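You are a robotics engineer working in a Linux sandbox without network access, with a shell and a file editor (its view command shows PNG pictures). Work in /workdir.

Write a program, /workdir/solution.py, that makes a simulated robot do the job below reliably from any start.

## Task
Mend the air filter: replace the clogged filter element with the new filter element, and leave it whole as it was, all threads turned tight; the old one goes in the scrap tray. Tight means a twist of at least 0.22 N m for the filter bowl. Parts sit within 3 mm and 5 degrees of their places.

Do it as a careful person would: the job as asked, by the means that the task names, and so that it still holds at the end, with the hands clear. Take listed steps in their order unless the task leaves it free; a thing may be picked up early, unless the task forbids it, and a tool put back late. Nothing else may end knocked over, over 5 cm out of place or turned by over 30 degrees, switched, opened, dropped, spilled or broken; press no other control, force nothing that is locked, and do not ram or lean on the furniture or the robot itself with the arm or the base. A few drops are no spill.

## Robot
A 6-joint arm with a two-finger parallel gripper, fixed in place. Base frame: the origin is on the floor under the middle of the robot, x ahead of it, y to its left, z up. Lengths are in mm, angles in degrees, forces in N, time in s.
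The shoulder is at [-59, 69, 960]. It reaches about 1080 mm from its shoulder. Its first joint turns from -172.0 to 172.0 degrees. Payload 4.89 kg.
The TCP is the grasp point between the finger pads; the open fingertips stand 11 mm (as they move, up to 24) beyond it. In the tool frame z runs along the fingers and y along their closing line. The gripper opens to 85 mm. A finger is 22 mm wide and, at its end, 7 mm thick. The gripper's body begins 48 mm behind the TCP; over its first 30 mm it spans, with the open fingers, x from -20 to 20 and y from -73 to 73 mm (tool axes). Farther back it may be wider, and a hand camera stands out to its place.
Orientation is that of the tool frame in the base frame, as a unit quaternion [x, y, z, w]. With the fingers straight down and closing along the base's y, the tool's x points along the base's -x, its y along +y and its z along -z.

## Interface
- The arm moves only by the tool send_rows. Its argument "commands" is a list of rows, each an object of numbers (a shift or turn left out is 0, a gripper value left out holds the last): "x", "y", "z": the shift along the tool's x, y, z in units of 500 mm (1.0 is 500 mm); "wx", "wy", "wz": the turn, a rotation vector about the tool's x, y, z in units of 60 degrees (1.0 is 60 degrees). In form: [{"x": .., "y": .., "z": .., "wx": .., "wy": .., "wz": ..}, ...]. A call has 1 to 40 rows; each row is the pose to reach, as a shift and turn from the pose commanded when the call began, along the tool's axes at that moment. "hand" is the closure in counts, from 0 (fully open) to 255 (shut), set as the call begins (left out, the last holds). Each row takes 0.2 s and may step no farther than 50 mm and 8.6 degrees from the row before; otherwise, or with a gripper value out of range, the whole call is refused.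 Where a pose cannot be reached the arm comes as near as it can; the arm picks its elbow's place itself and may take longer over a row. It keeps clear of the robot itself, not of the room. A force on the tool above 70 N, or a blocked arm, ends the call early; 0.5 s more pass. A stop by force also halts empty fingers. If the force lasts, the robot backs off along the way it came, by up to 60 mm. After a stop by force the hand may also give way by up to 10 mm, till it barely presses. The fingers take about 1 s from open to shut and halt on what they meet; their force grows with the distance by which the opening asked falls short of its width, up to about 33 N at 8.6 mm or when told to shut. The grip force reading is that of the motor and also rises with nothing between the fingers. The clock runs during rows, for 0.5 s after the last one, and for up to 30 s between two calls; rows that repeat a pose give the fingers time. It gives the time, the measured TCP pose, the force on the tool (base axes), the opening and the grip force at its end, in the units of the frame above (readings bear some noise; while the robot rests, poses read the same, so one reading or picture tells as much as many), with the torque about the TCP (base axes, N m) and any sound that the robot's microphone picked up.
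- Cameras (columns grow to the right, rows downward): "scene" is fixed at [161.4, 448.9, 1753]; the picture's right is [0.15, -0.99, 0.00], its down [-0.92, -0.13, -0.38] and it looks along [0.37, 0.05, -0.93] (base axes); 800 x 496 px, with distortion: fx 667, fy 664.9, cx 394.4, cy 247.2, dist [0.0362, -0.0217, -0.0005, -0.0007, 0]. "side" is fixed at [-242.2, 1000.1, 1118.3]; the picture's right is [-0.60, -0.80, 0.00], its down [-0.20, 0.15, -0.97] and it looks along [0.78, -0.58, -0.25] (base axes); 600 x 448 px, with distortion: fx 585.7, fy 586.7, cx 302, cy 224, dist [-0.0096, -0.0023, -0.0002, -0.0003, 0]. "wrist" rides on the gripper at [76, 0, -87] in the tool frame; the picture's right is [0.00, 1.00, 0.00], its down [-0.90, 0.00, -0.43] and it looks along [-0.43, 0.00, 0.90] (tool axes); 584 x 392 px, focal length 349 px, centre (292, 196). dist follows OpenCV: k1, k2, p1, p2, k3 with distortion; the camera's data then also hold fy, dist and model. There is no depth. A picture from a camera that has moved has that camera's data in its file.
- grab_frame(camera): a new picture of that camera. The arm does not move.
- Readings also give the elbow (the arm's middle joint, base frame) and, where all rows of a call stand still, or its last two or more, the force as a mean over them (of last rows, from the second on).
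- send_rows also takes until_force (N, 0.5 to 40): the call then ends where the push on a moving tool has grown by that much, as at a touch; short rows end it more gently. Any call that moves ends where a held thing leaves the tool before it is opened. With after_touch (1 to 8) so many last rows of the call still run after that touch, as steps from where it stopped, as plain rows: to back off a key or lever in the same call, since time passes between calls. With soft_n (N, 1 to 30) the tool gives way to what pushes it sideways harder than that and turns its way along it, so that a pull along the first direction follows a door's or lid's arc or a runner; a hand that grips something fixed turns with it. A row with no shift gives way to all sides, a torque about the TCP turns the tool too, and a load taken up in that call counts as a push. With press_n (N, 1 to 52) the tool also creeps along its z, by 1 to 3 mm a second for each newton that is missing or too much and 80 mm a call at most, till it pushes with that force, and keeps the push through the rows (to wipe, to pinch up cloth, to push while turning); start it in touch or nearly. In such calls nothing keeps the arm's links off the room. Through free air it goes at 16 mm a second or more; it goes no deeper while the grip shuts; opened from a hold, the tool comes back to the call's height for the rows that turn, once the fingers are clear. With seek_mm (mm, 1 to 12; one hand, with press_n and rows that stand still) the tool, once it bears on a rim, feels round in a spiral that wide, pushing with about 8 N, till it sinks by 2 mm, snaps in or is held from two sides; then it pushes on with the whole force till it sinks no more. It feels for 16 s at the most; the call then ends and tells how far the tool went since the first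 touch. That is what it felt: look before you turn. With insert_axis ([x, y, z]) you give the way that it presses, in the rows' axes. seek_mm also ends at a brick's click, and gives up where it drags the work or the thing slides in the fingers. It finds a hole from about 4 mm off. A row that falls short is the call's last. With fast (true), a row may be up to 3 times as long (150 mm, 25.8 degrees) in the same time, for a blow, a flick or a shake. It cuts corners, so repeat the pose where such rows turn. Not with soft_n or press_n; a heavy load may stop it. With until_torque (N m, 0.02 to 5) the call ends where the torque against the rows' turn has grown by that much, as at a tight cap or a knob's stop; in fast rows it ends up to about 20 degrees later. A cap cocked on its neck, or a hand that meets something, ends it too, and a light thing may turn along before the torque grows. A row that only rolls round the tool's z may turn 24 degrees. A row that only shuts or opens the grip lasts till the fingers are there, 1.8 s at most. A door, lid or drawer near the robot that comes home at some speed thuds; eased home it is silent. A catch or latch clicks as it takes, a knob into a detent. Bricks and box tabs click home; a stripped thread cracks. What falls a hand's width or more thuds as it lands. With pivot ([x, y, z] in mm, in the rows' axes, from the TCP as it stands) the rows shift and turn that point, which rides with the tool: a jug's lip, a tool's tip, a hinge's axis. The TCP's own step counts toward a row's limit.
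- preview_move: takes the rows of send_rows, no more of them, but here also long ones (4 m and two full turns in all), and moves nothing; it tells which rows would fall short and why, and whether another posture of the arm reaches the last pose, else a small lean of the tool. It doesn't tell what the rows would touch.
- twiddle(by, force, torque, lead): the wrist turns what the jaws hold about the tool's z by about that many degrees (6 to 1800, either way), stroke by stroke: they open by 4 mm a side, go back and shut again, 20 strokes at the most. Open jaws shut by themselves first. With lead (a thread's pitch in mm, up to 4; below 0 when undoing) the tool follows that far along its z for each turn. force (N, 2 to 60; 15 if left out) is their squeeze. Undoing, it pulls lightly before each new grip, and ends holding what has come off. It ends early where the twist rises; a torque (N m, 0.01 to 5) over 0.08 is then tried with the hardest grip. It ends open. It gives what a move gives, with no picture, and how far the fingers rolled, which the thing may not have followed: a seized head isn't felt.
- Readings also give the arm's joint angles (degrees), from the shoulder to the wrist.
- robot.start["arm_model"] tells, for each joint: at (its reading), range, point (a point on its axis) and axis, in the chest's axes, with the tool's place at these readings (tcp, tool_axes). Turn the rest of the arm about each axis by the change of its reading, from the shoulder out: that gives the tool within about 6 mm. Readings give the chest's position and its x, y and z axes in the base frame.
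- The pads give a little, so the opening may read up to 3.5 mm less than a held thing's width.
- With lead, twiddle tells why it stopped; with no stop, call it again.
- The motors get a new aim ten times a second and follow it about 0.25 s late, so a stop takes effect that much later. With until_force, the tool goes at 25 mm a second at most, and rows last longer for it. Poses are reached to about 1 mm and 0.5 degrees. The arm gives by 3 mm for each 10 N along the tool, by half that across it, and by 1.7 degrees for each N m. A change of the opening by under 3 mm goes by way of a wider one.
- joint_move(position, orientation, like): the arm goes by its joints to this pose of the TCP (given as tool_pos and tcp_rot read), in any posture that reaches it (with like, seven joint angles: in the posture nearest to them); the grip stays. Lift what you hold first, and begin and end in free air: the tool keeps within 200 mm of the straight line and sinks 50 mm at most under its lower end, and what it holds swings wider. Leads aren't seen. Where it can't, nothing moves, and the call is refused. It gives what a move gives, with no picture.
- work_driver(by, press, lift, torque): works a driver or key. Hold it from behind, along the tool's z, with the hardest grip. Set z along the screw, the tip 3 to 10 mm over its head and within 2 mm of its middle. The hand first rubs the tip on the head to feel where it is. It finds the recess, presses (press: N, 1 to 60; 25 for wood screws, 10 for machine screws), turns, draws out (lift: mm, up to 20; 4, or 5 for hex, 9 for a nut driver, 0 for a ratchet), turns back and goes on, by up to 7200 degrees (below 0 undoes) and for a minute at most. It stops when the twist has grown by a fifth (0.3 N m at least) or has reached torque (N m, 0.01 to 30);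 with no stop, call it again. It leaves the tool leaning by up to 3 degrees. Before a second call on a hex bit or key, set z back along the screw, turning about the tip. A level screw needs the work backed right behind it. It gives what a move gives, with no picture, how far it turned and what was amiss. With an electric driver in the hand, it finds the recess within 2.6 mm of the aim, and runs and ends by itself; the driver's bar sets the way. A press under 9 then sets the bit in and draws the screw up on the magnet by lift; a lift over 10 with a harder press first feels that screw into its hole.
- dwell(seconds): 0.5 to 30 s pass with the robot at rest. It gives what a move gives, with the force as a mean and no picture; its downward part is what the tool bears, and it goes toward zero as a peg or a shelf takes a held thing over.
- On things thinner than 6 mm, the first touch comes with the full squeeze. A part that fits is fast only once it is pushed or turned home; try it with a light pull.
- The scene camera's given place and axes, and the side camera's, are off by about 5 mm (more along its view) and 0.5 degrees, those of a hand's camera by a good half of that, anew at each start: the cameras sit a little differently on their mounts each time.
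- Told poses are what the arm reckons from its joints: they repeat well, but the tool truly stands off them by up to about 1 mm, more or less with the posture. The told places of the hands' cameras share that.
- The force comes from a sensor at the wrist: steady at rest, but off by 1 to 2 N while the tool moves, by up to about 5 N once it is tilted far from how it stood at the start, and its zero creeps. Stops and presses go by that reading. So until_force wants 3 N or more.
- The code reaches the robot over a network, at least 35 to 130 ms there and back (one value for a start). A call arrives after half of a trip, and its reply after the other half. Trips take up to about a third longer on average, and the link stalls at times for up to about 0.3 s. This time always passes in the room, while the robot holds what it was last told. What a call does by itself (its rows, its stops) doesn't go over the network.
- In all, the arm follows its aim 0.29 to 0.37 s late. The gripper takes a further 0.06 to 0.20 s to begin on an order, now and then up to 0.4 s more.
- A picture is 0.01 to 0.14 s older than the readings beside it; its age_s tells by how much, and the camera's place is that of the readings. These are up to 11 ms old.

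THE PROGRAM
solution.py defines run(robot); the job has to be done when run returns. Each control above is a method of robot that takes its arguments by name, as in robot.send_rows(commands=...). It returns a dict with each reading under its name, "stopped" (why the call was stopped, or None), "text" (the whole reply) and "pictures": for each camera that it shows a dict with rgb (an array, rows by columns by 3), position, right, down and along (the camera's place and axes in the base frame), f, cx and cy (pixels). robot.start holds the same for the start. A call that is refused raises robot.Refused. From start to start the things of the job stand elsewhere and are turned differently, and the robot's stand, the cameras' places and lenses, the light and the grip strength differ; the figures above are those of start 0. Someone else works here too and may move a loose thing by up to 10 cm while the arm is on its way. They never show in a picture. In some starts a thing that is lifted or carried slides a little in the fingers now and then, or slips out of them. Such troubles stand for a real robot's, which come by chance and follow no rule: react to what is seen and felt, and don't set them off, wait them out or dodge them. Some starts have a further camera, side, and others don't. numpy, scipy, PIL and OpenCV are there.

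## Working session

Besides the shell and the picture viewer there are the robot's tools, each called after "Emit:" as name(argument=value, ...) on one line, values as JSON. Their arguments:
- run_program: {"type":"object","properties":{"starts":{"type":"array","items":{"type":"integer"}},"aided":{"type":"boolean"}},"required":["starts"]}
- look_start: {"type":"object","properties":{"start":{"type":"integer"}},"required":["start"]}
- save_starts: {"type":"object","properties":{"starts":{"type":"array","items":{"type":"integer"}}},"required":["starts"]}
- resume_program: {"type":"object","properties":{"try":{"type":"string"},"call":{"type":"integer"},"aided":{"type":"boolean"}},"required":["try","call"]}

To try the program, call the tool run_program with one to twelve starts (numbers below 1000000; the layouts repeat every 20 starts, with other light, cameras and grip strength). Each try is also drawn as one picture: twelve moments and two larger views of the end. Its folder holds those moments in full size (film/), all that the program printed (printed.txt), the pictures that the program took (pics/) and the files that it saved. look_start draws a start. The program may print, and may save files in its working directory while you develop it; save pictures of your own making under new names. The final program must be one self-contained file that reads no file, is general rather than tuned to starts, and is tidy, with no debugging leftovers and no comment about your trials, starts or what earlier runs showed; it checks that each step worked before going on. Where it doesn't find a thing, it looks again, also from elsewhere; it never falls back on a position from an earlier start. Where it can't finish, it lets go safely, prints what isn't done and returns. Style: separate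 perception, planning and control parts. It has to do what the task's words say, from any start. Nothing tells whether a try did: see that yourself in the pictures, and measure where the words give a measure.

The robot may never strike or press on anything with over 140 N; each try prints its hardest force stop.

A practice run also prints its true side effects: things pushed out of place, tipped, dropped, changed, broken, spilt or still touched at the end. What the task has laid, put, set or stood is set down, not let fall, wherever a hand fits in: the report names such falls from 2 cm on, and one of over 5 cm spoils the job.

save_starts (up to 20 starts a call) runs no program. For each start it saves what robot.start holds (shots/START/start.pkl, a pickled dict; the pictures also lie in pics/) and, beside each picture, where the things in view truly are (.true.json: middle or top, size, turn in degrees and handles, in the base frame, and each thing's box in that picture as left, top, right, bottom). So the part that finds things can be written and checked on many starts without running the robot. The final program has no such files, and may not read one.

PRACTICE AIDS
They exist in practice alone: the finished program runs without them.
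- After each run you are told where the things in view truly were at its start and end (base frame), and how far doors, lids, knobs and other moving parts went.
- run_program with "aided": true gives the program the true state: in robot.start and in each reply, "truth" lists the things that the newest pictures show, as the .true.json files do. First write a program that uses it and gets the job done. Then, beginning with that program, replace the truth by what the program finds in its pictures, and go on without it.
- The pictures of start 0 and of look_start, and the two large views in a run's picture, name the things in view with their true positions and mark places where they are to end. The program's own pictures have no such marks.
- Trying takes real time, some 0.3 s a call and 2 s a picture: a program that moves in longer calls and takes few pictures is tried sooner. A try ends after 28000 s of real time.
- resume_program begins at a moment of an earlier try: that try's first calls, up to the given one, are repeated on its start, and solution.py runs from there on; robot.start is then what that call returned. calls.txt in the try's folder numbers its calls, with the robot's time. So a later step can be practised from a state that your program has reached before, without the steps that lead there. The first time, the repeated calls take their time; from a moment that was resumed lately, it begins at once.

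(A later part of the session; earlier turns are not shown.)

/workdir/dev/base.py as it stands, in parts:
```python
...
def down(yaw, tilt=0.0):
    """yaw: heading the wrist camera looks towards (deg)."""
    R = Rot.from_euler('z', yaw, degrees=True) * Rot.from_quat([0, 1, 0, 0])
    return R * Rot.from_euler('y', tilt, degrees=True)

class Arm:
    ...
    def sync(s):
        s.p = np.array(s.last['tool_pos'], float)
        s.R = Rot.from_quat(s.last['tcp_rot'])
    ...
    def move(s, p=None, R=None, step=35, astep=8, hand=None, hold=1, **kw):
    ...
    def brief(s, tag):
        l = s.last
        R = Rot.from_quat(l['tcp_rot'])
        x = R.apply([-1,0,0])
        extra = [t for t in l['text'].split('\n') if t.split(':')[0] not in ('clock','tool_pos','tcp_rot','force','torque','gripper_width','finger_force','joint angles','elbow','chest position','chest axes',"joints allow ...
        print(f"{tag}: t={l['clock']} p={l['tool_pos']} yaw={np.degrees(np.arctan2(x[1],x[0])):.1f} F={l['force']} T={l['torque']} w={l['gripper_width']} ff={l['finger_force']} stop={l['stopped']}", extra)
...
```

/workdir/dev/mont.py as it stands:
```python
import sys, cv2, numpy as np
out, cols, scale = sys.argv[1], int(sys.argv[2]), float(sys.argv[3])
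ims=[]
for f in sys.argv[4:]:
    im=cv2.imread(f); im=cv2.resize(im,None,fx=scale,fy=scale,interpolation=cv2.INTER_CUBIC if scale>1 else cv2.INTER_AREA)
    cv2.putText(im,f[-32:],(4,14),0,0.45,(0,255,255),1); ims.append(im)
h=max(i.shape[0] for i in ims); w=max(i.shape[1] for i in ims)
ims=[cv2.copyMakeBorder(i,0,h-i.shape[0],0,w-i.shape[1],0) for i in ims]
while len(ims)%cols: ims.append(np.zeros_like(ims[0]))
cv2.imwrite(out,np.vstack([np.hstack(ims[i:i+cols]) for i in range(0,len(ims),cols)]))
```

```bash
cd /workdir; cat runs/007*/printed.txt | cut -c1-200 | sed 's/w=.*stop=//'
```

```text
now: t=351.4 p=[440.5, 504.8, 858.4] yaNone ['mean force: [-0.18, 0.33, 2.48]']
turn: t=355.2 p=[439.4, 504.4, 858.1] yaNone []
turn 80: t=356.5 p=[439.4, 504.4, 858.1] yaNone ['mean force: [-4.46, -1.38, 3.6]']
turn 75: t=357.8 p=[439.3, 504.4, 858.1] yaNone ['mean force: [-4.34, -0.58, 3.59]']
turn 70: t=359.0 p=[439.2, 504.5, 858.1] yaNone ['mean force: [-4.91, -0.25, 3.55]']
turn 65: t=360.3 p=[439.2, 504.5, 858.0] yaNone ['mean force: [-4.65, -0.92, 3.54]']
turn 60: t=361.5 p=[439.1, 504.5, 858.0] yaNone ['mean force: [-4.38, -0.18, 3.58]']
turn 55: t=362.8 p=[439.1, 504.6, 858.0] yaNone ['mean force: [-3.94, -0.34, 3.66]']
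    truth filter bowl [440.0, 505.0, 848.0] -86.0 0
turn 50: t=364.1 p=[439.0, 504.6, 857.9] yaNone ['mean force: [-4.53, 0.23, 3.59]']
turn 45: t=365.4 p=[439.0, 504.7, 857.9] yaNone ['mean force: [-3.97, -0.11, 3.69]']
turn 40: t=366.6 p=[438.9, 504.8, 857.9] yaNone ['mean force: [-3.66, -0.01, 2.17]']
turn 35: t=367.9 p=[438.9, 504.8, 857.8] yaNone ['mean force: [-3.76, 0.01, 1.36]']
turn 30: t=369.1 p=[438.9, 504.9, 857.8] yaNone ['mean force: [-3.84, -0.07, 1.37]']
turn 25: t=370.4 p=[438.9, 504.9, 858.0] yaNone ['mean force: [-4.15, 0.14, 1.24]']
    truth filter bowl [440.0, 505.0, 847.0] -116.0 0
turn 20: t=371.7 p=[438.8, 504.9, 858.0] yaNone ['mean force: [-3.78, 0.12, 1.52]']
turn 15: t=373.0 p=[438.8, 505.0, 857.9] yaNone ['mean force: [-3.16, 0.74, 1.41]']
turn 10: t=374.3 p=[438.8, 505.0, 857.9] yaNone ['mean force: [-1.6, 2.38, 1.06]']
turn 5: t=375.5 p=[438.8, 505.1, 857.9] yaNone ['mean force: [-3.6, 4.79, 1.0]']
turn 0: t=376.8 p=[438.9, 505.1, 857.8] yaNone ['mean force: [-3.56, 4.38, 0.77]']
turn -5: t=378.0 p=[438.9, 505.2, 857.8] yaNone ['mean force: [-3.54, 4.8, 1.18]']
    truth filter bowl [440.0, 505.0, 847.0] -145.0 0
turn -10: t=379.4 p=[438.9, 505.3, 857.8] yaNone ['mean force: [-2.99, 4.24, 1.23]']
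turn -15: t=380.6 p=[438.9, 505.3, 857.7] yaNone ['mean force: [-3.79, 4.58, 1.71]']
turn -20: t=381.9 p=[439.0, 505.4, 857.7] yaNone ['mean force: [-3.38, 4.41, 1.0]']
turn -25: t=383.2 p=[439.0, 505.4, 857.7] yaNone ['mean force: [-3.62, 4.51, 0.87]']
turn -30: t=384.4 p=[439.0, 505.6, 857.6] yaNone ['mean force: [-3.01, 3.85, 1.03]']
turn -35: t=385.7 p=[440.1, 505.1, 857.8] yaNone ['mean force: [-0.86, 1.03, 0.98]']
    truth filter bowl [440.0, 505.0, 847.0] -172.0 0
turn -40: t=387.1 p=[440.7, 504.5, 857.5] yaNone ['mean force: [0.48, 0.14, 0.77]']
turn -45: t=388.3 p=[440.5, 504.3, 857.5] yaNone ['mean force: [0.44, -0.51, 0.43]']
turn -50: t=389.6 p=[440.3, 504.3, 857.4] yaNone ['mean force: [-0.09, -0.19, 0.25]']
turn -55: t=390.8 p=[440.2, 504.2, 857.3] yaNone ['mean force: [0.09, 0.12, 0.25]']
turn -60: t=392.1 p=[440.1, 504.1, 857.3] yaNone ['mean force: [-1.78, -2.61, 0.64]']
turn -65: t=393.4 p=[440.0, 504.0, 857.2] yaNone ['mean force: [-1.99, -2.34, 0.78]']
    truth filter bowl [439.0, 506.0, 847.0] 175.0 0
turn -70: t=394.7 p=[439.9, 503.6, 857.2] yaNone ['mean force: [-2.62, -3.13, 1.14]']
turn -75: t=395.9 p=[439.3, 503.0, 857.3] yaNone ['mean force: [-3.55, -6.23, 1.35]']
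turn -80: t=397.2 p=[438.5, 503.4, 857.2] yaNone ['mean force: [-5.9, -5.0, 1.65]']
turn -85: t=398.4 p=[438.0, 503.5, 857.2] yaNone ['mean force: [-5.82, -3.41, 1.77]']
turn -90: t=399.7 p=[438.4, 504.8, 857.4] yaNone ['mean force: [-5.95, -0.41, 1.21]']
turn -95: t=400.9 p=[439.5, 505.2, 857.3] yaNone ['mean force: [-3.97, 0.91, 0.62]']
    truth filter bowl [440.0, 512.0, 847.0] 163.0 0
```

```bash
cd /workdir; grep -o "^turn[ 0-9-]*:\|T=\[[^]]*\]" runs/007*/printed.txt | paste - - | awk '{printf "%s %s %s | ", $2,$5,""} END{print ""}'; grep -c heard runs/007*/printed.txt; python dev/mont.py pics/m.png 3 1.0 $(ls runs/007*/pics/*wrist.png | tail -6)
```

```text
0.06,   | -0.02, 80:  | -0.12, 75:  | -0.03, 70:  | -0.14, 65:  | -0.05, 60:  | 0.03, 55:  | 0.12, 50:  | -0.01, 45:  | 0.05, 40:  | 0.03, 35:  | 0.04, 30:  | 0.01, 25:  | -0.04, 20:  | 0.0, 15:  | 0.11, 10:  | 0.09, 5:  | 0.0, 0:  | 0.09, -5:  | 0.03, -10:  | 0.08, -15:  | -0.02, -20:  | 0.02, -25:  | 0.04, -30:  | 0.23, -35:  | 0.24, -40:  | 0.29, -45:  | 0.19, -50:  | 0.06, -55:  | 0.02, -60:  | 0.05, -65:  | 0.12, -70:  | 0.06, -75:  | 0.0, -80:  | 0.01, -85:  | 0.3, -90:  | 0.07, -95:  | -0.11,   | 
0
```

View /workdir/pics/m.png

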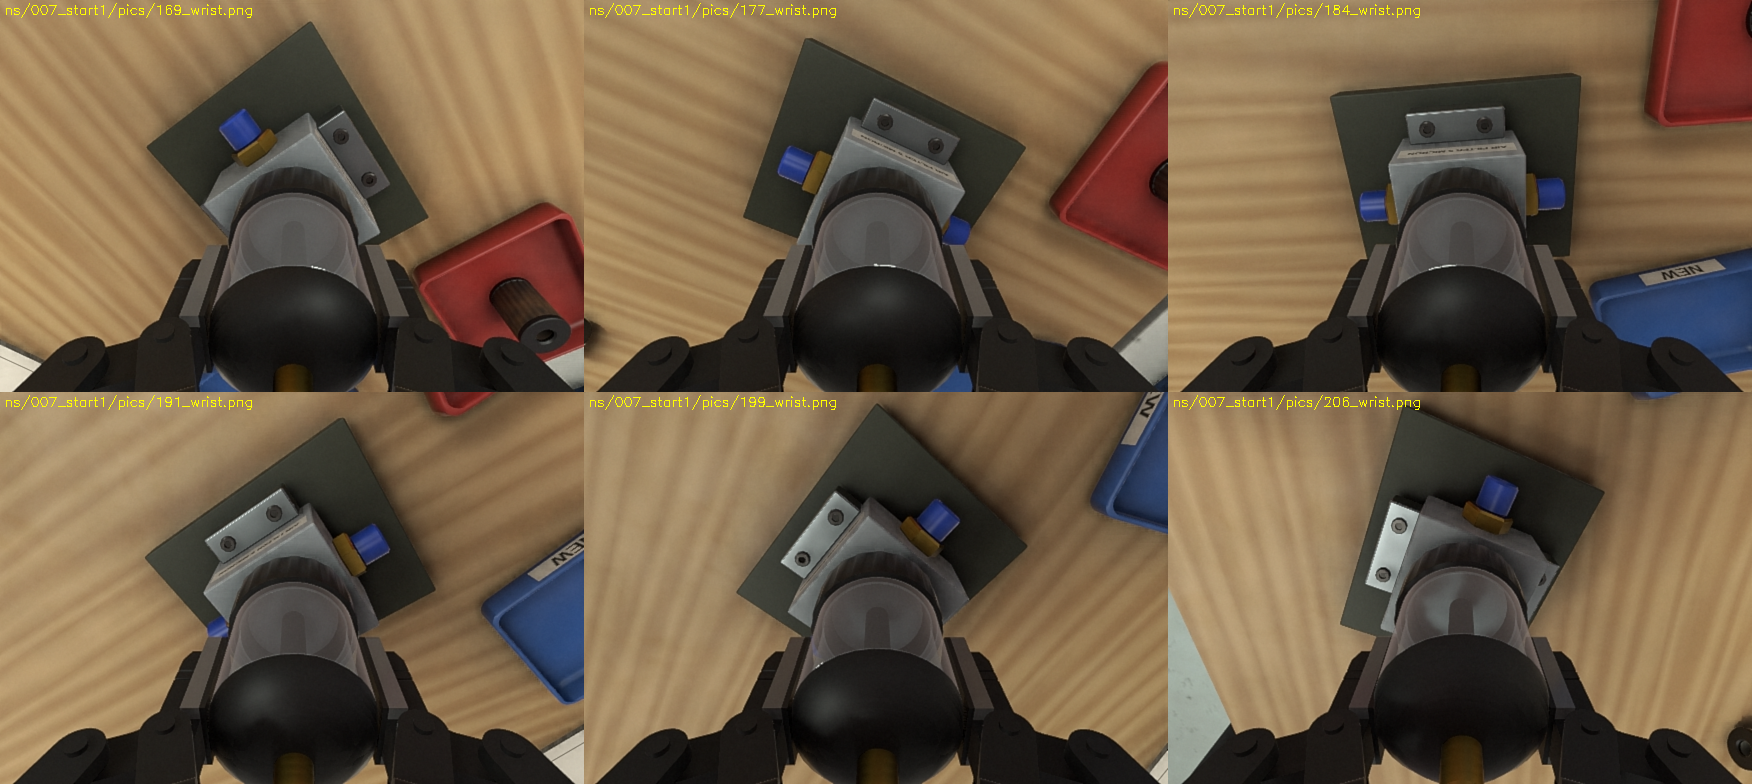

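```bash
cd /workdir; python - <<'E'
import re,glob
for l in open(glob.glob('runs/007*/printed.txt')[0]):
    m=re.match(r'(.*?): t=.*yaw=(\S+).*T=\[(.*?)\]',l)
    if m: print(m[2],m[3].split(',')[2],end=' | ')
E
```

```text
165.3  0.02 | 84.8  0.06 | 80.0  0.07 | 74.8  0.07 | 70.1  0.07 | 64.9  0.08 | 60.1  0.07 | 55.0  0.06 | 50.1  0.07 | 44.9  0.06 | 40.1  0.06 | 35.0  0.06 | 29.8  0.07 | 25.0  0.07 | 19.9  0.06 | 14.9  0.06 | 9.8  0.05 | 5.0  0.07 | -0.1  0.07 | -4.8  0.1 | -9.8  0.18 | -14.5  0.22 | -19.5  0.32 | -24.5  0.4 | -29.2  0.41 | -33.7  0.71 | -38.3  0.99 | -43.1  1.02 | -48.5  0.93 | -53.5  0.97 | -58.5  0.89 | -63.8  0.78 | -69.0  0.67 | -74.2  0.5 | -79.2  0.49 | -83.7  0.74 | -88.8  0.74 | -93.7  0.76 | 
```

```bash
cd /workdir; python - <<'E'
import pickle
for s in range(20):
    d=pickle.load(open(f'shots/{s}/start.pkl','rb'))
    w=d['pictures']['wrist']; print(s,w['f'],w['rgb'].shape,w.get('dist'),d['pictures']['scene']['rgb'].shape,round(d['pictures']['scene']['f']),end=' ; ')
E
cat > dev/p6.py <<'E'
import json
LOG=[]
class A(Arm):
    def go(s,p=None,R=None,**kw):
        s.sync()
        r=s.move(p,R,**kw)
        if 'heard' in r['text'] or r['stopped'] or 'out of reach' in r['text']: s.brief('  !')
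        return r
    def exact(s,p,R):
        s.go(p,R)
        if np.linalg.norm(np.array(s.last['tool_pos'])-p)>0.3: s.go(p,R)
    def snap(s,tag):
        r=s.r.grab_frame(camera='wrist')
        T={t['name']:t for t in r['truth']}
        LOG.append(dict(tag=tag,pic=r['pictures']['wrist'],truth=r['truth'],pos=s.last['tool_pos'],rot=s.last['tcp_rot'],w=s.last['gripper_width']))
        s.T.update(T)
        print(tag,'t',s.last['clock'],'tcp',s.last['tool_pos'],'w',s.last['gripper_width'],'ff',s.last['finger_force'],{k.split()[0]+k.split()[1][0]:(v.get('centre',v.get('top')),v.get('tilt')) for k,v in T.items() if k in NAMES})
        return T
    def at(s,n):
        t=s.T[n]; return np.array(t.get('centre',t.get('top')),float)
NAMES=('filter bowl','clogged filter element','new filter element','scrap tray','filter stand','spares tray')
B,O,N,S=NAMES[:4]
def rad(p): return np.degrees(np.arctan2(p[1],p[0]-60))
def lean(p):
    r=np.hypot(p[0]-60,p[1]); return -float(np.clip((r-885)/3.2,0,30))
def run(robot):
    try: job(robot)
    finally:
        for l in LOG: l['pic']=dict(l['pic']); l['pic']['rgb']=cv2.imencode('.png',l['pic']['rgb'])[1]
        pickle.dump(LOG,open('log.pkl','wb'))
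def fetch(a,name,tag,dz,opening):
    for k in range(4):
        c=a.at(name); R=down(rad(c),lean(c)); z=R.apply([0,0,1])
        g=c+[0,0,dz]
        up=55 if name!=B else 75
        if k==0:
            a.go([*a.last['tool_pos'][:2],max(a.last['tool_pos'][2],935)])
            h=g-z*(up+60); h[2]=max(h[2],935); a.go(h,R,hand=0); a.snap(tag+'_high')
            if np.linalg.norm(a.at(name)-c)>3: continue
        a.go(g-z*up,R,hand=opening); a.snap(tag+'_hover')
        if np.linalg.norm(a.at(name)-c)<2: break
    a.exact(g-z*up,R); a.go(g,R,step=10,until_force=6); a.snap(tag+'_around')
    a.go(hand=255,hold=5); a.snap(tag+'_grip')
    return R
def job(robot):
    a=A(robot); a.T={t['name']:t for t in robot.start['truth']}
    b=a.at(B); h=rad(b); u=np.array([np.cos(np.radians(h)),np.sin(np.radians(h)),0])
    a.go([*a.p[:2],1090]); a.go([*(b-60*u)[:2],1090],down(h,10)); a.snap('overview')
    b=a.at(B); tip=b+[0,0,47]
    for dy,tl,d in ((0,0,110),(-100,0,45),(100,0,45),(0,-25,45),(0,15,45)):
        R=down(h+dy,tl); a.go(tip-R.apply([0,0,d]),R); a.snap('cal')
    b=a.at(B); j1=h-10
    R=down(j1-140); a.exact(b+[0,0,85],R); a.snap('bowl_hover'); b=a.at(B)
    a.exact(b+[0,0,85],R); a.go(b+[0,0,9],R,step=10,until_force=6); a.exact(b+[0,0,9],R)
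    for k in range(7):
        a.go(hand=255,hold=5)
        if k==0:
            for q in range(3): a.go(R=down(j1-140+4*(q+1))); a.brief('break')
        a.go(np.array(a.last['tool_pos'])+[0,0,140/180],down(j1)); a.go(np.array(a.last['tool_pos'])+[0,0,140/180],down(j1+140)); a.brief('undo')
        z0=a.last['tool_pos'][2]
        if k>=2:
            r=a.go(np.array(a.last['tool_pos'])+[0,0,8],step=1.5,until_force=5)
            if not r['stopped']: break
            a.go([*a.last['tool_pos'][:2],z0])
        a.go(hand=50,hold=2); a.go(R=down(j1),astep=8); a.exact(np.array([*b[:2],z0]),down(j1-140))
    a.go(np.array(a.last['tool_pos'])+[0,0,55],step=15); a.snap('bowl_lifted')
    yaw=np.radians(a.T[B]['yaw']*0+(a.T[S]['yaw'])); park=b+165*np.array([np.cos(yaw),np.sin(yaw),0])
    a.go(R=down(j1)); a.go([*park[:2],a.last['tool_pos'][2]],down(rad(park))); a.snap('bowl_carried')
    a.go([*park[:2],825]); a.snap('bowl_low'); a.go([*park[:2],785],step=3,until_force=4)
    a.go(hand=0,hold=4); a.snap('bowl_parked')
    R=fetch(a,O,'old',10,60)
    a.go(np.array(a.last['tool_pos'])+[0,0,50],step=15); a.snap('old_lifted')
    s=a.at(S); a.go([*s[:2],890],down(rad(s))); a.snap('old_carried'); s=a.at(S)
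    a.go([*s[:2],800]); a.snap('old_low'); a.go([*s[:2],765],step=3,until_force=4); a.go(hand=90,hold=3); a.snap('old_set')
    a.go([*s[:2],930],hand=0); b=a.at('filter stand') if 'filter stand' in a.T else b
    a.go([*b[:2],900],down(h)); a.snap('post')
    R=fetch(a,N,'new',23,70)
    a.go(np.array(a.last['tool_pos'])+[0,0,20],step=15); a.snap('new_lifted')
    a.go(np.array(a.last['tool_pos'])+[0,0,100]-R.apply([0,0,1])*[30,30,0],step=25)
    b=a.at('filter stand'); a.go([*b[:2],905]); a.snap('new_carried')
    off=np.array(a.last['tool_pos'])-a.at(N); b=a.at('filter stand')
    if a.last['gripper_width']<20: return
    a.exact(np.array([*b[:2],870])+off,R); a.snap('new_over')
    a.go(np.array([*b[:2],826])+off,R,step=2.5,until_force=5); a.snap('new_in')
    if a.at(N)[2]>835: return
    a.go(hand=70,hold=3); a.go(np.array(a.last['tool_pos'])+[0,0,50],hand=0); a.snap('new_done')
    R=fetch(a,B,'bowl2',9,0)
    a.go(np.array(a.last['tool_pos'])+[0,0,20],step=15); a.snap('bowl2_lifted')
    a.go([*a.last['tool_pos'][:2],925]); b=a.at('filter stand'); a.go([*b[:2],925],down(h)); a.snap('bowl2_carried')
    if a.last['gripper_width']<20: return
    off=np.array(a.last['tool_pos'])-a.at(B); b=a.at('filter stand'); R=down(h)
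    a.exact(np.array([*b[:2],910])+off,R); a.go(np.array([*b[:2],864])+off,R,step=5,until_force=5); a.snap('bowl2_over')
    a.go(np.array([*b[:2],845])+off,R,step=1.5,until_force=5); a.go(hand=0,hold=3); a.snap('bowl2_on')
    b=a.at(B); tot=0
    for k in range(6):
        a.go(R=down(j1)); a.exact(b+[0,0,9-tot/180],down(j1+140)); a.go(hand=255,hold=5)
        for y in (j1,j1-140):
            r=a.go(np.array(a.last['tool_pos'])-[0,0,140/180],down(y),until_torque=0.12); a.brief('do')
            if r['stopped']: break
            tot+=140
        if r['stopped']: break
        a.go(hand=50,hold=2)
    for k in range(12):
        if a.last['torque'][2]>0.38: break
        a.move(R=a.R*Rot.from_euler('z',3,degrees=True),hold=1); a.brief('tight')
    a.go(hand=0,hold=4); a.go(np.array(a.last['tool_pos'])+[0,0,80]); a.snap('end')
E
cat dev/base.py dev/p6.py > solution.py
```

```text
0 348.7 (392, 584, 3) None (496, 800, 3) 667 ; 1 348.7 (392, 584, 3) None (496, 800, 3) 667 ; 2 348.7 (392, 584, 3) None (496, 800, 3) 645 ; 3 348.7 (392, 584, 3) None (496, 800, 3) 638 ; 4 348.7 (392, 584, 3) None (496, 800, 3) 636 ; 5 348.7 (392, 584, 3) None (496, 800, 3) 667 ; 6 348.7 (392, 584, 3) None (496, 800, 3) 518 ; 7 348.7 (392, 584, 3) None (496, 800, 3) 507 ; 8 348.7 (392, 584, 3) None (496, 800, 3) 667 ; 9 348.7 (392, 584, 3) None (496, 800, 3) 667 ; 10 348.7 (392, 584, 3) None (496, 800, 3) 667 ; 11 348.7 (392, 584, 3) None (496, 800, 3) 667 ; 12 348.7 (392, 584, 3) None (496, 800, 3) 667 ; 13 348.7 (392, 584, 3) None (496, 800, 3) 619 ; 14 348.7 (392, 584, 3) None (496, 800, 3) 514 ; 15 348.7 (392, 584, 3) None (496, 800, 3) 598 ; 16 348.7 (392, 584, 3) None (496, 800, 3) 501 ; 17 348.7 (392, 584, 3) None (496, 800, 3) 667 ; 18 348.7 (392, 584, 3) None (496, 800, 3) 667 ; 19 348.7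 (392, 584, 3) None (496, 800, 3) 614 ; 
```

Emit:
run_program(starts=[2,5,14], aided=true)

```text
start 2: the program ran to its end; ended at 320 s after 164 calls; force stops 0; side effects: none; picture: runs/008_start2/film.png
truly, at the start (base frame, mm): new filter element middle [589.0, 615.0, 764.0], turned 170.0 degrees; filter bowl middle [490.0, 505.0, 847.0], turned -90.0 degrees; clogged filter element middle [490.0, 505.0, 830.0], turned -90.0 degrees; scrap tray top [415.0, 670.0, 744.0], turned -90.0 degrees; camera body middle [630.0, -35.0, 766.0], turned -90.0 degrees; red filter middle [646.0, 80.0, 753.0], turned -90.0 degrees; extension tube middle [720.0, 80.0, 756.0], turned -90.0 degrees; optics holder middle [720.0, 80.0, 745.0], turned -90.0 degrees; camera lens middle [794.0, 80.0, 789.0], turned -90.0 degrees; lock ring middle [770.0, -35.0, 746.0], turned -90.0 degrees
truly, at the end (base frame, mm): new filter element middle [490.0, 505.0, 830.0], turned -177.0 degrees; filter bowl middle [490.0, 505.0, 847.0], turned -175.0 degrees; clogged filter element middle [414.0, 669.0, 764.0], turned -77.0 degrees; scrap tray top [415.0, 670.0, 744.0], turned -90.0 degrees; filter stand middle [490.0, 505.0, 792.0], turned -90.0 degrees; spares tray middle [572.0, 653.0, 750.0], turned -93.0 degrees; scrap tray middle [415.0, 670.0, 750.0], turned -90.0 degrees; leaflet middle [794.0, 391.0, 873.0], turned -100.0 degrees
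05.0, 830.0], 0), 'filterb': ([490.0, 505.0, 853.0], 0), 'cloggedf': ([414.0, 669.0, 764.0], 0), 'scrapt': ([415.0, 670.0, 750.0], 0), 'filters': ([490.0, 505.0, 792.0], 0), 'sparest': ([572.0, 653.0, 750.0], 0)}
do: t=233.2 p=[490.7, 505.5, 861.4] yaw=39.5 F=[2.7, 0.6, 0.5] T=[-0.05, -0.27, 0.07] w=49.0 ff=29.2 stop=None []
do: t=237.7 p=[490.1, 504.3, 860.4] yaw=-100.6 F=[1.0, -2.8, 1.0] T=[0.01, 0.05, 0.06] w=49.0 ff=29.1 stop=None []
do: t=256.6 p=[489.5, 504.7, 859.8] yaw=39.3 F=[-3.0, -0.2, 0.9] T=[-0.25, 0.03, 0.06] w=48.2 ff=29.7 stop=None []
do: t=261.2 p=[490.4, 505.7, 859.0] yaw=-100.1 F=[0.5, 2.9, 0.6] T=[-0.02, 0.03, 0.06] w=48.2 ff=29.5 stop=None []
do: t=283.1 p=[490.9, 505.6, 858.5] yaw=39.3 F=[6.2, 4.2, 2.5] T=[-0.03, 0.06, 0.06] w=47.9 ff=29.4 stop=None []
do: t=287.6 p=[490.2, 504.0, 857.7] yaw=-100.0 F=[3.2, -2.3, 3.4] T=[-0.02, 0.07, 0.07] w=47.9 ff=29.4 stop=None []
do: t=307.6 p=[490.0, 504.6, 856.8] yaw=39.7 F=[0.4, 0.1, 0.6] T=[0.0, 0.01, 0.04] w=49.0 ff=29.1 stop=None []
  !: t=310.7 p=[490.0, 504.8, 856.4] yaw=-43.6 F=[-0.2, 0.1, 0.9] T=[0.01, -0.02, -0.2] w=49.0 ff=29.3 stop=stopped in row 13: the torque grew by the amount asked; the commanded pose is now the measured one ['stopped in row 13: the torque grew by the amount asked; the commanded pose is now the measured one']
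do: t=310.7 p=[490.0, 504.8, 856.4] yaw=-43.6 F=[-0.2, 0.1, 0.9] T=[0.01, -0.02, -0.2] w=49.0 ff=29.3 stop=stopped in row 13: the torque grew by the amount asked; the commanded pose is now the measured one ['stopped in row 13: the torque grew by the amount asked; the commanded pose is now the measured one']
tight: t=311.8 p=[490.0, 504.8, 856.3] yaw=-45.3 F=[0.6, -0.2, 1.2] T=[0.01, 0.05, 0.23] w=49.0 ff=29.3 stop=None []
tight: t=312.9 p=[490.0, 504.8, 856.3] yaw=-48.3 F=[0.6, -0.3, 1.1] T=[0.02, 0.06, 0.29] w=49.0 ff=29.1 stop=None []
tight: t=314.1 p=[490.0, 504.8, 856.3] yaw=-51.3 F=[0.4, -0.4, 0.6] T=[0.05, 0.03, 0.35] w=49.0 ff=29.0 stop=None []
tight: t=315.2 p=[490.0, 504.8, 856.3] yaw=-54.3 F=[0.9, 0.1, 0.8] T=[-0.04, 0.09, 0.38] w=49.0 ff=29.5 stop=None []
tight: t=316.4 p=[490.0, 504.9, 856.3] yaw=-57.1 F=[0.5, -0.4, 0.5] T=[0.02, 0.04, 0.42] w=49.0 ff=29.3 stop=None []
end t 320.3 tcp [489.7, 505.2, 936.7] w 85.3 ff 0.0 {'newf': ([490.0, 505.0, 830.0], 0), 'filterb': ([490.0, 505.0, 847.0], 0), 'cloggedf': ([414.0, 669.0, 764.0], 0), 'scrapt': ([415.0, 670.0, 750.0], 0), 'filters': ([490.0, 505.0, 792.0], 0), 'sparest': ([572.0, 653.0, 750.0], 0)}

start 5: the program ran to its end; ended at 328 s after 161 calls; force stops 0; side effects: none; picture: runs/008_start5/film.png
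truly, at the start (base frame, mm): new filter element middle [631.0, 738.0, 764.0], turned 114.0 degrees; filter bowl middle [540.0, 555.0, 847.0], turned -90.0 degrees; clogged filter element middle [540.0, 555.0, 830.0], turned -90.0 degrees; scrap tray top [465.0, 720.0, 744.0], turned -90.0 degrees
truly, at the end (base frame, mm): new filter element middle [540.0, 555.0, 830.0], turned 113.0 degrees; filter bowl middle [540.0, 555.0, 847.0], turned -171.0 degrees; clogged filter element middle [464.0, 721.0, 764.0], turned -78.0 degrees; scrap tray top [465.0, 720.0, 744.0], turned -90.0 degrees; filter stand middle [540.0, 555.0, 792.0], turned -90.0 degrees; spares tray middle [610.0, 712.0, 750.0], turned -99.0 degrees; scrap tray middle [465.0, 720.0, 750.0], turned -90.0 degrees; leaflet middle [855.0, 453.0, 873.0], turned -93.0 degrees
r along as the tool got"]
bowl2_on t 223.7 tcp [539.7, 552.1, 872.3] w 85.1 ff 0.0 {'newf': ([540.0, 555.0, 830.0], 0), 'filterb': ([540.0, 555.0, 853.0], 0), 'cloggedf': ([464.0, 721.0, 764.0], 0), 'scrapt': ([465.0, 720.0, 750.0], 0), 'filters': ([540.0, 555.0, 792.0], 0), 'sparest': ([610.0, 712.0, 750.0], 0)}
do: t=240.2 p=[541.6, 555.2, 861.6] yaw=39.2 F=[3.7, -0.6, -0.5] T=[0.23, -0.22, 0.05] w=48.8 ff=23.6 stop=None []
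do: t=244.8 p=[540.7, 553.8, 860.8] yaw=-101.0 F=[1.1, -2.2, 1.9] T=[-0.02, 0.01, 0.04] w=48.8 ff=23.7 stop=None []
do: t=265.4 p=[541.3, 555.2, 860.0] yaw=39.0 F=[4.2, -0.1, 1.7] T=[-0.03, 0.05, 0.04] w=48.8 ff=23.4 stop=None []
do: t=270.0 p=[540.7, 553.9, 859.2] yaw=-100.9 F=[1.2, -2.4, 2.2] T=[-0.11, -0.05, 0.06] w=48.8 ff=23.3 stop=None []
do: t=291.6 p=[541.1, 554.7, 858.3] yaw=39.2 F=[2.7, 1.7, -0.4] T=[-0.04, -0.02, 0.05] w=48.1 ff=23.1 stop=None []
do: t=296.2 p=[540.9, 554.2, 857.5] yaw=-100.9 F=[3.3, -1.4, -0.1] T=[0.24, -0.23, 0.07] w=48.1 ff=23.8 stop=None []
do: t=315.6 p=[541.2, 554.9, 857.3] yaw=39.4 F=[0.8, -4.0, 1.3] T=[-0.01, -0.04, 0.06] w=48.8 ff=23.5 stop=None []
  !: t=318.8 p=[541.0, 554.6, 856.8] yaw=-44.2 F=[0.4, -1.2, 0.0] T=[0.07, 0.0, -0.22] w=48.8 ff=23.9 stop=stopped in row 13: the torque grew by the amount asked; the commanded pose is now the measured one ['stopped in row 13: the torque grew by the amount asked; the commanded pose is now the measured one']
do: t=318.8 p=[541.0, 554.6, 856.8] yaw=-44.2 F=[0.4, -1.2, 0.0] T=[0.07, 0.0, -0.22] w=48.8 ff=23.9 stop=stopped in row 13: the torque grew by the amount asked; the commanded pose is now the measured one ['stopped in row 13: the torque grew by the amount asked; the commanded pose is now the measured one']
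tight: t=320.0 p=[541.0, 554.6, 856.8] yaw=-45.8 F=[0.4, -0.6, 0.2] T=[0.06, 0.02, 0.25] w=48.8 ff=24.2 stop=None []
tight: t=321.2 p=[541.0, 554.6, 856.8] yaw=-48.7 F=[-0.1, -0.9, -0.3] T=[0.11, -0.03, 0.31] w=48.8 ff=23.1 stop=None []
tight: t=322.4 p=[541.0, 554.5, 856.5] yaw=-51.7 F=[0.0, -0.4, -0.1] T=[0.04, -0.01, 0.36] w=48.8 ff=23.1 stop=None []
tight: t=323.6 p=[541.0, 554.5, 856.5] yaw=-54.7 F=[-0.1, -1.1, 0.1] T=[0.15, -0.04, 0.41] w=48.8 ff=23.5 stop=None []
end t 327.6 tcp [540.7, 554.5, 936.7] w 85.1 ff 0.1 {'newf': ([540.0, 555.0, 830.0], 0), 'filterb': ([540.0, 555.0, 847.0], 0), 'cloggedf': ([464.0, 721.0, 764.0], 0), 'scrapt': ([465.0, 720.0, 750.0], 0), 'filters': ([540.0, 555.0, 792.0], 0), 'sparest': ([610.0, 712.0, 750.0], 0)}

start 14: the program ran to its end; ended at 329 s after 164 calls; force stops 0; side effects: none; picture: runs/008_start14/film.png
truly, at the start (base frame, mm): new filter element middle [733.0, -499.0, 764.0], turned -97.0 degrees; filter bowl middle [605.0, -440.0, 847.0], turned 180.0 degrees; clogged filter element middle [605.0, -440.0, 830.0], turned -180.0 degrees; scrap tray top [770.0, -365.0, 744.0], turned -180.0 degrees; red filter middle [180.0, -596.0, 753.0], turned 180.0 degrees; camera body middle [65.0, -580.0, 766.0], turned 180.0 degrees; extension tube middle [180.0, -670.0, 756.0], turned 180.0 degrees; optics holder middle [180.0, -670.0, 745.0], turned 180.0 degrees; camera lens middle [180.0, -744.0, 789.0], turned 180.0 degrees; lock ring middle [65.0, -720.0, 746.0], turned -180.0 degrees; leaflet middle [530.0, -756.0, 873.0], turned -173.0 degrees
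truly, at the end (base frame, mm): new filter element middle [605.0, -440.0, 830.0], turned -97.0 degrees; filter bowl middle [605.0, -440.0, 847.0], turned 95.0 degrees; clogged filter element middle [770.0, -365.0, 764.0], turned -168.0 degrees; scrap tray top [770.0, -365.0, 744.0], turned -180.0 degrees; filter stand middle [605.0, -440.0, 792.0], turned -180.0 degrees; scrap tray middle [770.0, -365.0, 750.0], turned -180.0 degrees; spares tray middle [775.0, -520.0, 750.0], turned -178.0 degrees; leaflet middle [530.0, -756.0, 873.0], turned -173.0 degrees
 tcp [604.8, -439.6, 861.8] w 85.3 ff 0.0 {'newf': ([605.0, -440.0, 830.0], 0), 'filterb': ([605.0, -440.0, 853.0], 0), 'cloggedf': ([770.0, -365.0, 764.0], 0), 'scrapt': ([770.0, -365.0, 750.0], 0), 'filters': ([605.0, -440.0, 792.0], 0), 'sparest': ([775.0, -520.0, 750.0], 0)}
do: t=239.8 p=[604.9, -439.5, 862.4] yaw=-48.6 F=[-2.4, 2.5, 3.2] T=[-0.01, -0.06, 0.03] w=48.7 ff=29.4 stop=None []
do: t=244.6 p=[606.1, -440.2, 861.8] yaw=171.1 F=[2.4, 1.3, 2.7] T=[-0.04, 0.02, 0.03] w=48.7 ff=29.3 stop=None []
do: t=266.3 p=[605.4, -440.4, 859.7] yaw=-48.9 F=[4.7, -0.2, 0.2] T=[-0.05, 0.03, 0.05] w=48.1 ff=29.8 stop=None []
do: t=270.9 p=[604.9, -440.2, 858.9] yaw=171.2 F=[-0.2, 0.3, 0.2] T=[-0.04, -0.05, 0.01] w=48.1 ff=29.8 stop=None []
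do: t=291.3 p=[605.8, -440.3, 858.3] yaw=-49.2 F=[2.2, -1.2, 0.4] T=[-0.22, -0.13, 0.05] w=48.3 ff=29.0 stop=None []
do: t=295.9 p=[604.9, -440.1, 857.7] yaw=171.2 F=[-0.7, 0.6, -0.2] T=[-0.09, -0.1, 0.05] w=48.3 ff=29.7 stop=None []
do: t=316.5 p=[605.3, -440.2, 857.2] yaw=-49.2 F=[-0.7, -0.1, 2.2] T=[-0.05, -0.05, 0.05] w=48.7 ff=29.4 stop=None []
  !: t=319.6 p=[605.4, -440.2, 856.8] yaw=-133.6 F=[-0.3, 0.7, 0.3] T=[-0.1, -0.05, -0.27] w=48.7 ff=29.7 stop=stopped in row 13: the torque grew by the amount asked; the commanded pose is now the measured one ['stopped in row 13: the torque grew by the amount asked; the commanded pose is now the measured one']
do: t=319.6 p=[605.4, -440.2, 856.8] yaw=-133.6 F=[-0.3, 0.7, 0.3] T=[-0.1, -0.05, -0.27] w=48.7 ff=29.7 stop=stopped in row 13: the torque grew by the amount asked; the commanded pose is now the measured one ['stopped in row 13: the torque grew by the amount asked; the commanded pose is now the measured one']
tight: t=320.8 p=[605.4, -440.2, 856.8] yaw=-134.7 F=[-0.3, 0.3, -0.1] T=[-0.07, -0.04, 0.26] w=48.7 ff=29.4 stop=None []
tight: t=322.0 p=[605.4, -440.2, 856.7] yaw=-137.8 F=[-0.5, 0.0, 0.2] T=[-0.03, -0.03, 0.31] w=48.7 ff=29.1 stop=None []
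tight: t=323.2 p=[605.4, -440.2, 856.7] yaw=-140.5 F=[-0.9, -0.1, -0.1] T=[-0.03, -0.09, 0.34] w=48.7 ff=29.5 stop=None []
tight: t=324.4 p=[605.4, -440.2, 856.7] yaw=-143.4 F=[-0.9, 0.2, 0.1] T=[-0.08, -0.11, 0.39] w=48.7 ff=29.3 stop=None []
end t 328.4 tcp [605.4, -439.9, 936.6] w 85.3 ff 0.0 {'newf': ([605.0, -440.0, 830.0], 0), 'filterb': ([605.0, -440.0, 847.0], 0), 'cloggedf': ([770.0, -365.0, 764.0], 0), 'scrapt': ([770.0, -365.0, 750.0], 0), 'filters': ([605.0, -440.0, 792.0], 0), 'sparest': ([775.0, -520.0, 750.0], 0)}
```

```bash
cd /workdir; ls runs runs/*start5
```

```text
runs:
002_start0
003_start1
004_start1
005_start1
006_start1
007_start1
008_start14
008_start2
008_start5

runs/008_start5:
calls.txt
film
film.png
log.pkl
pics
printed.txt
solution.py
```

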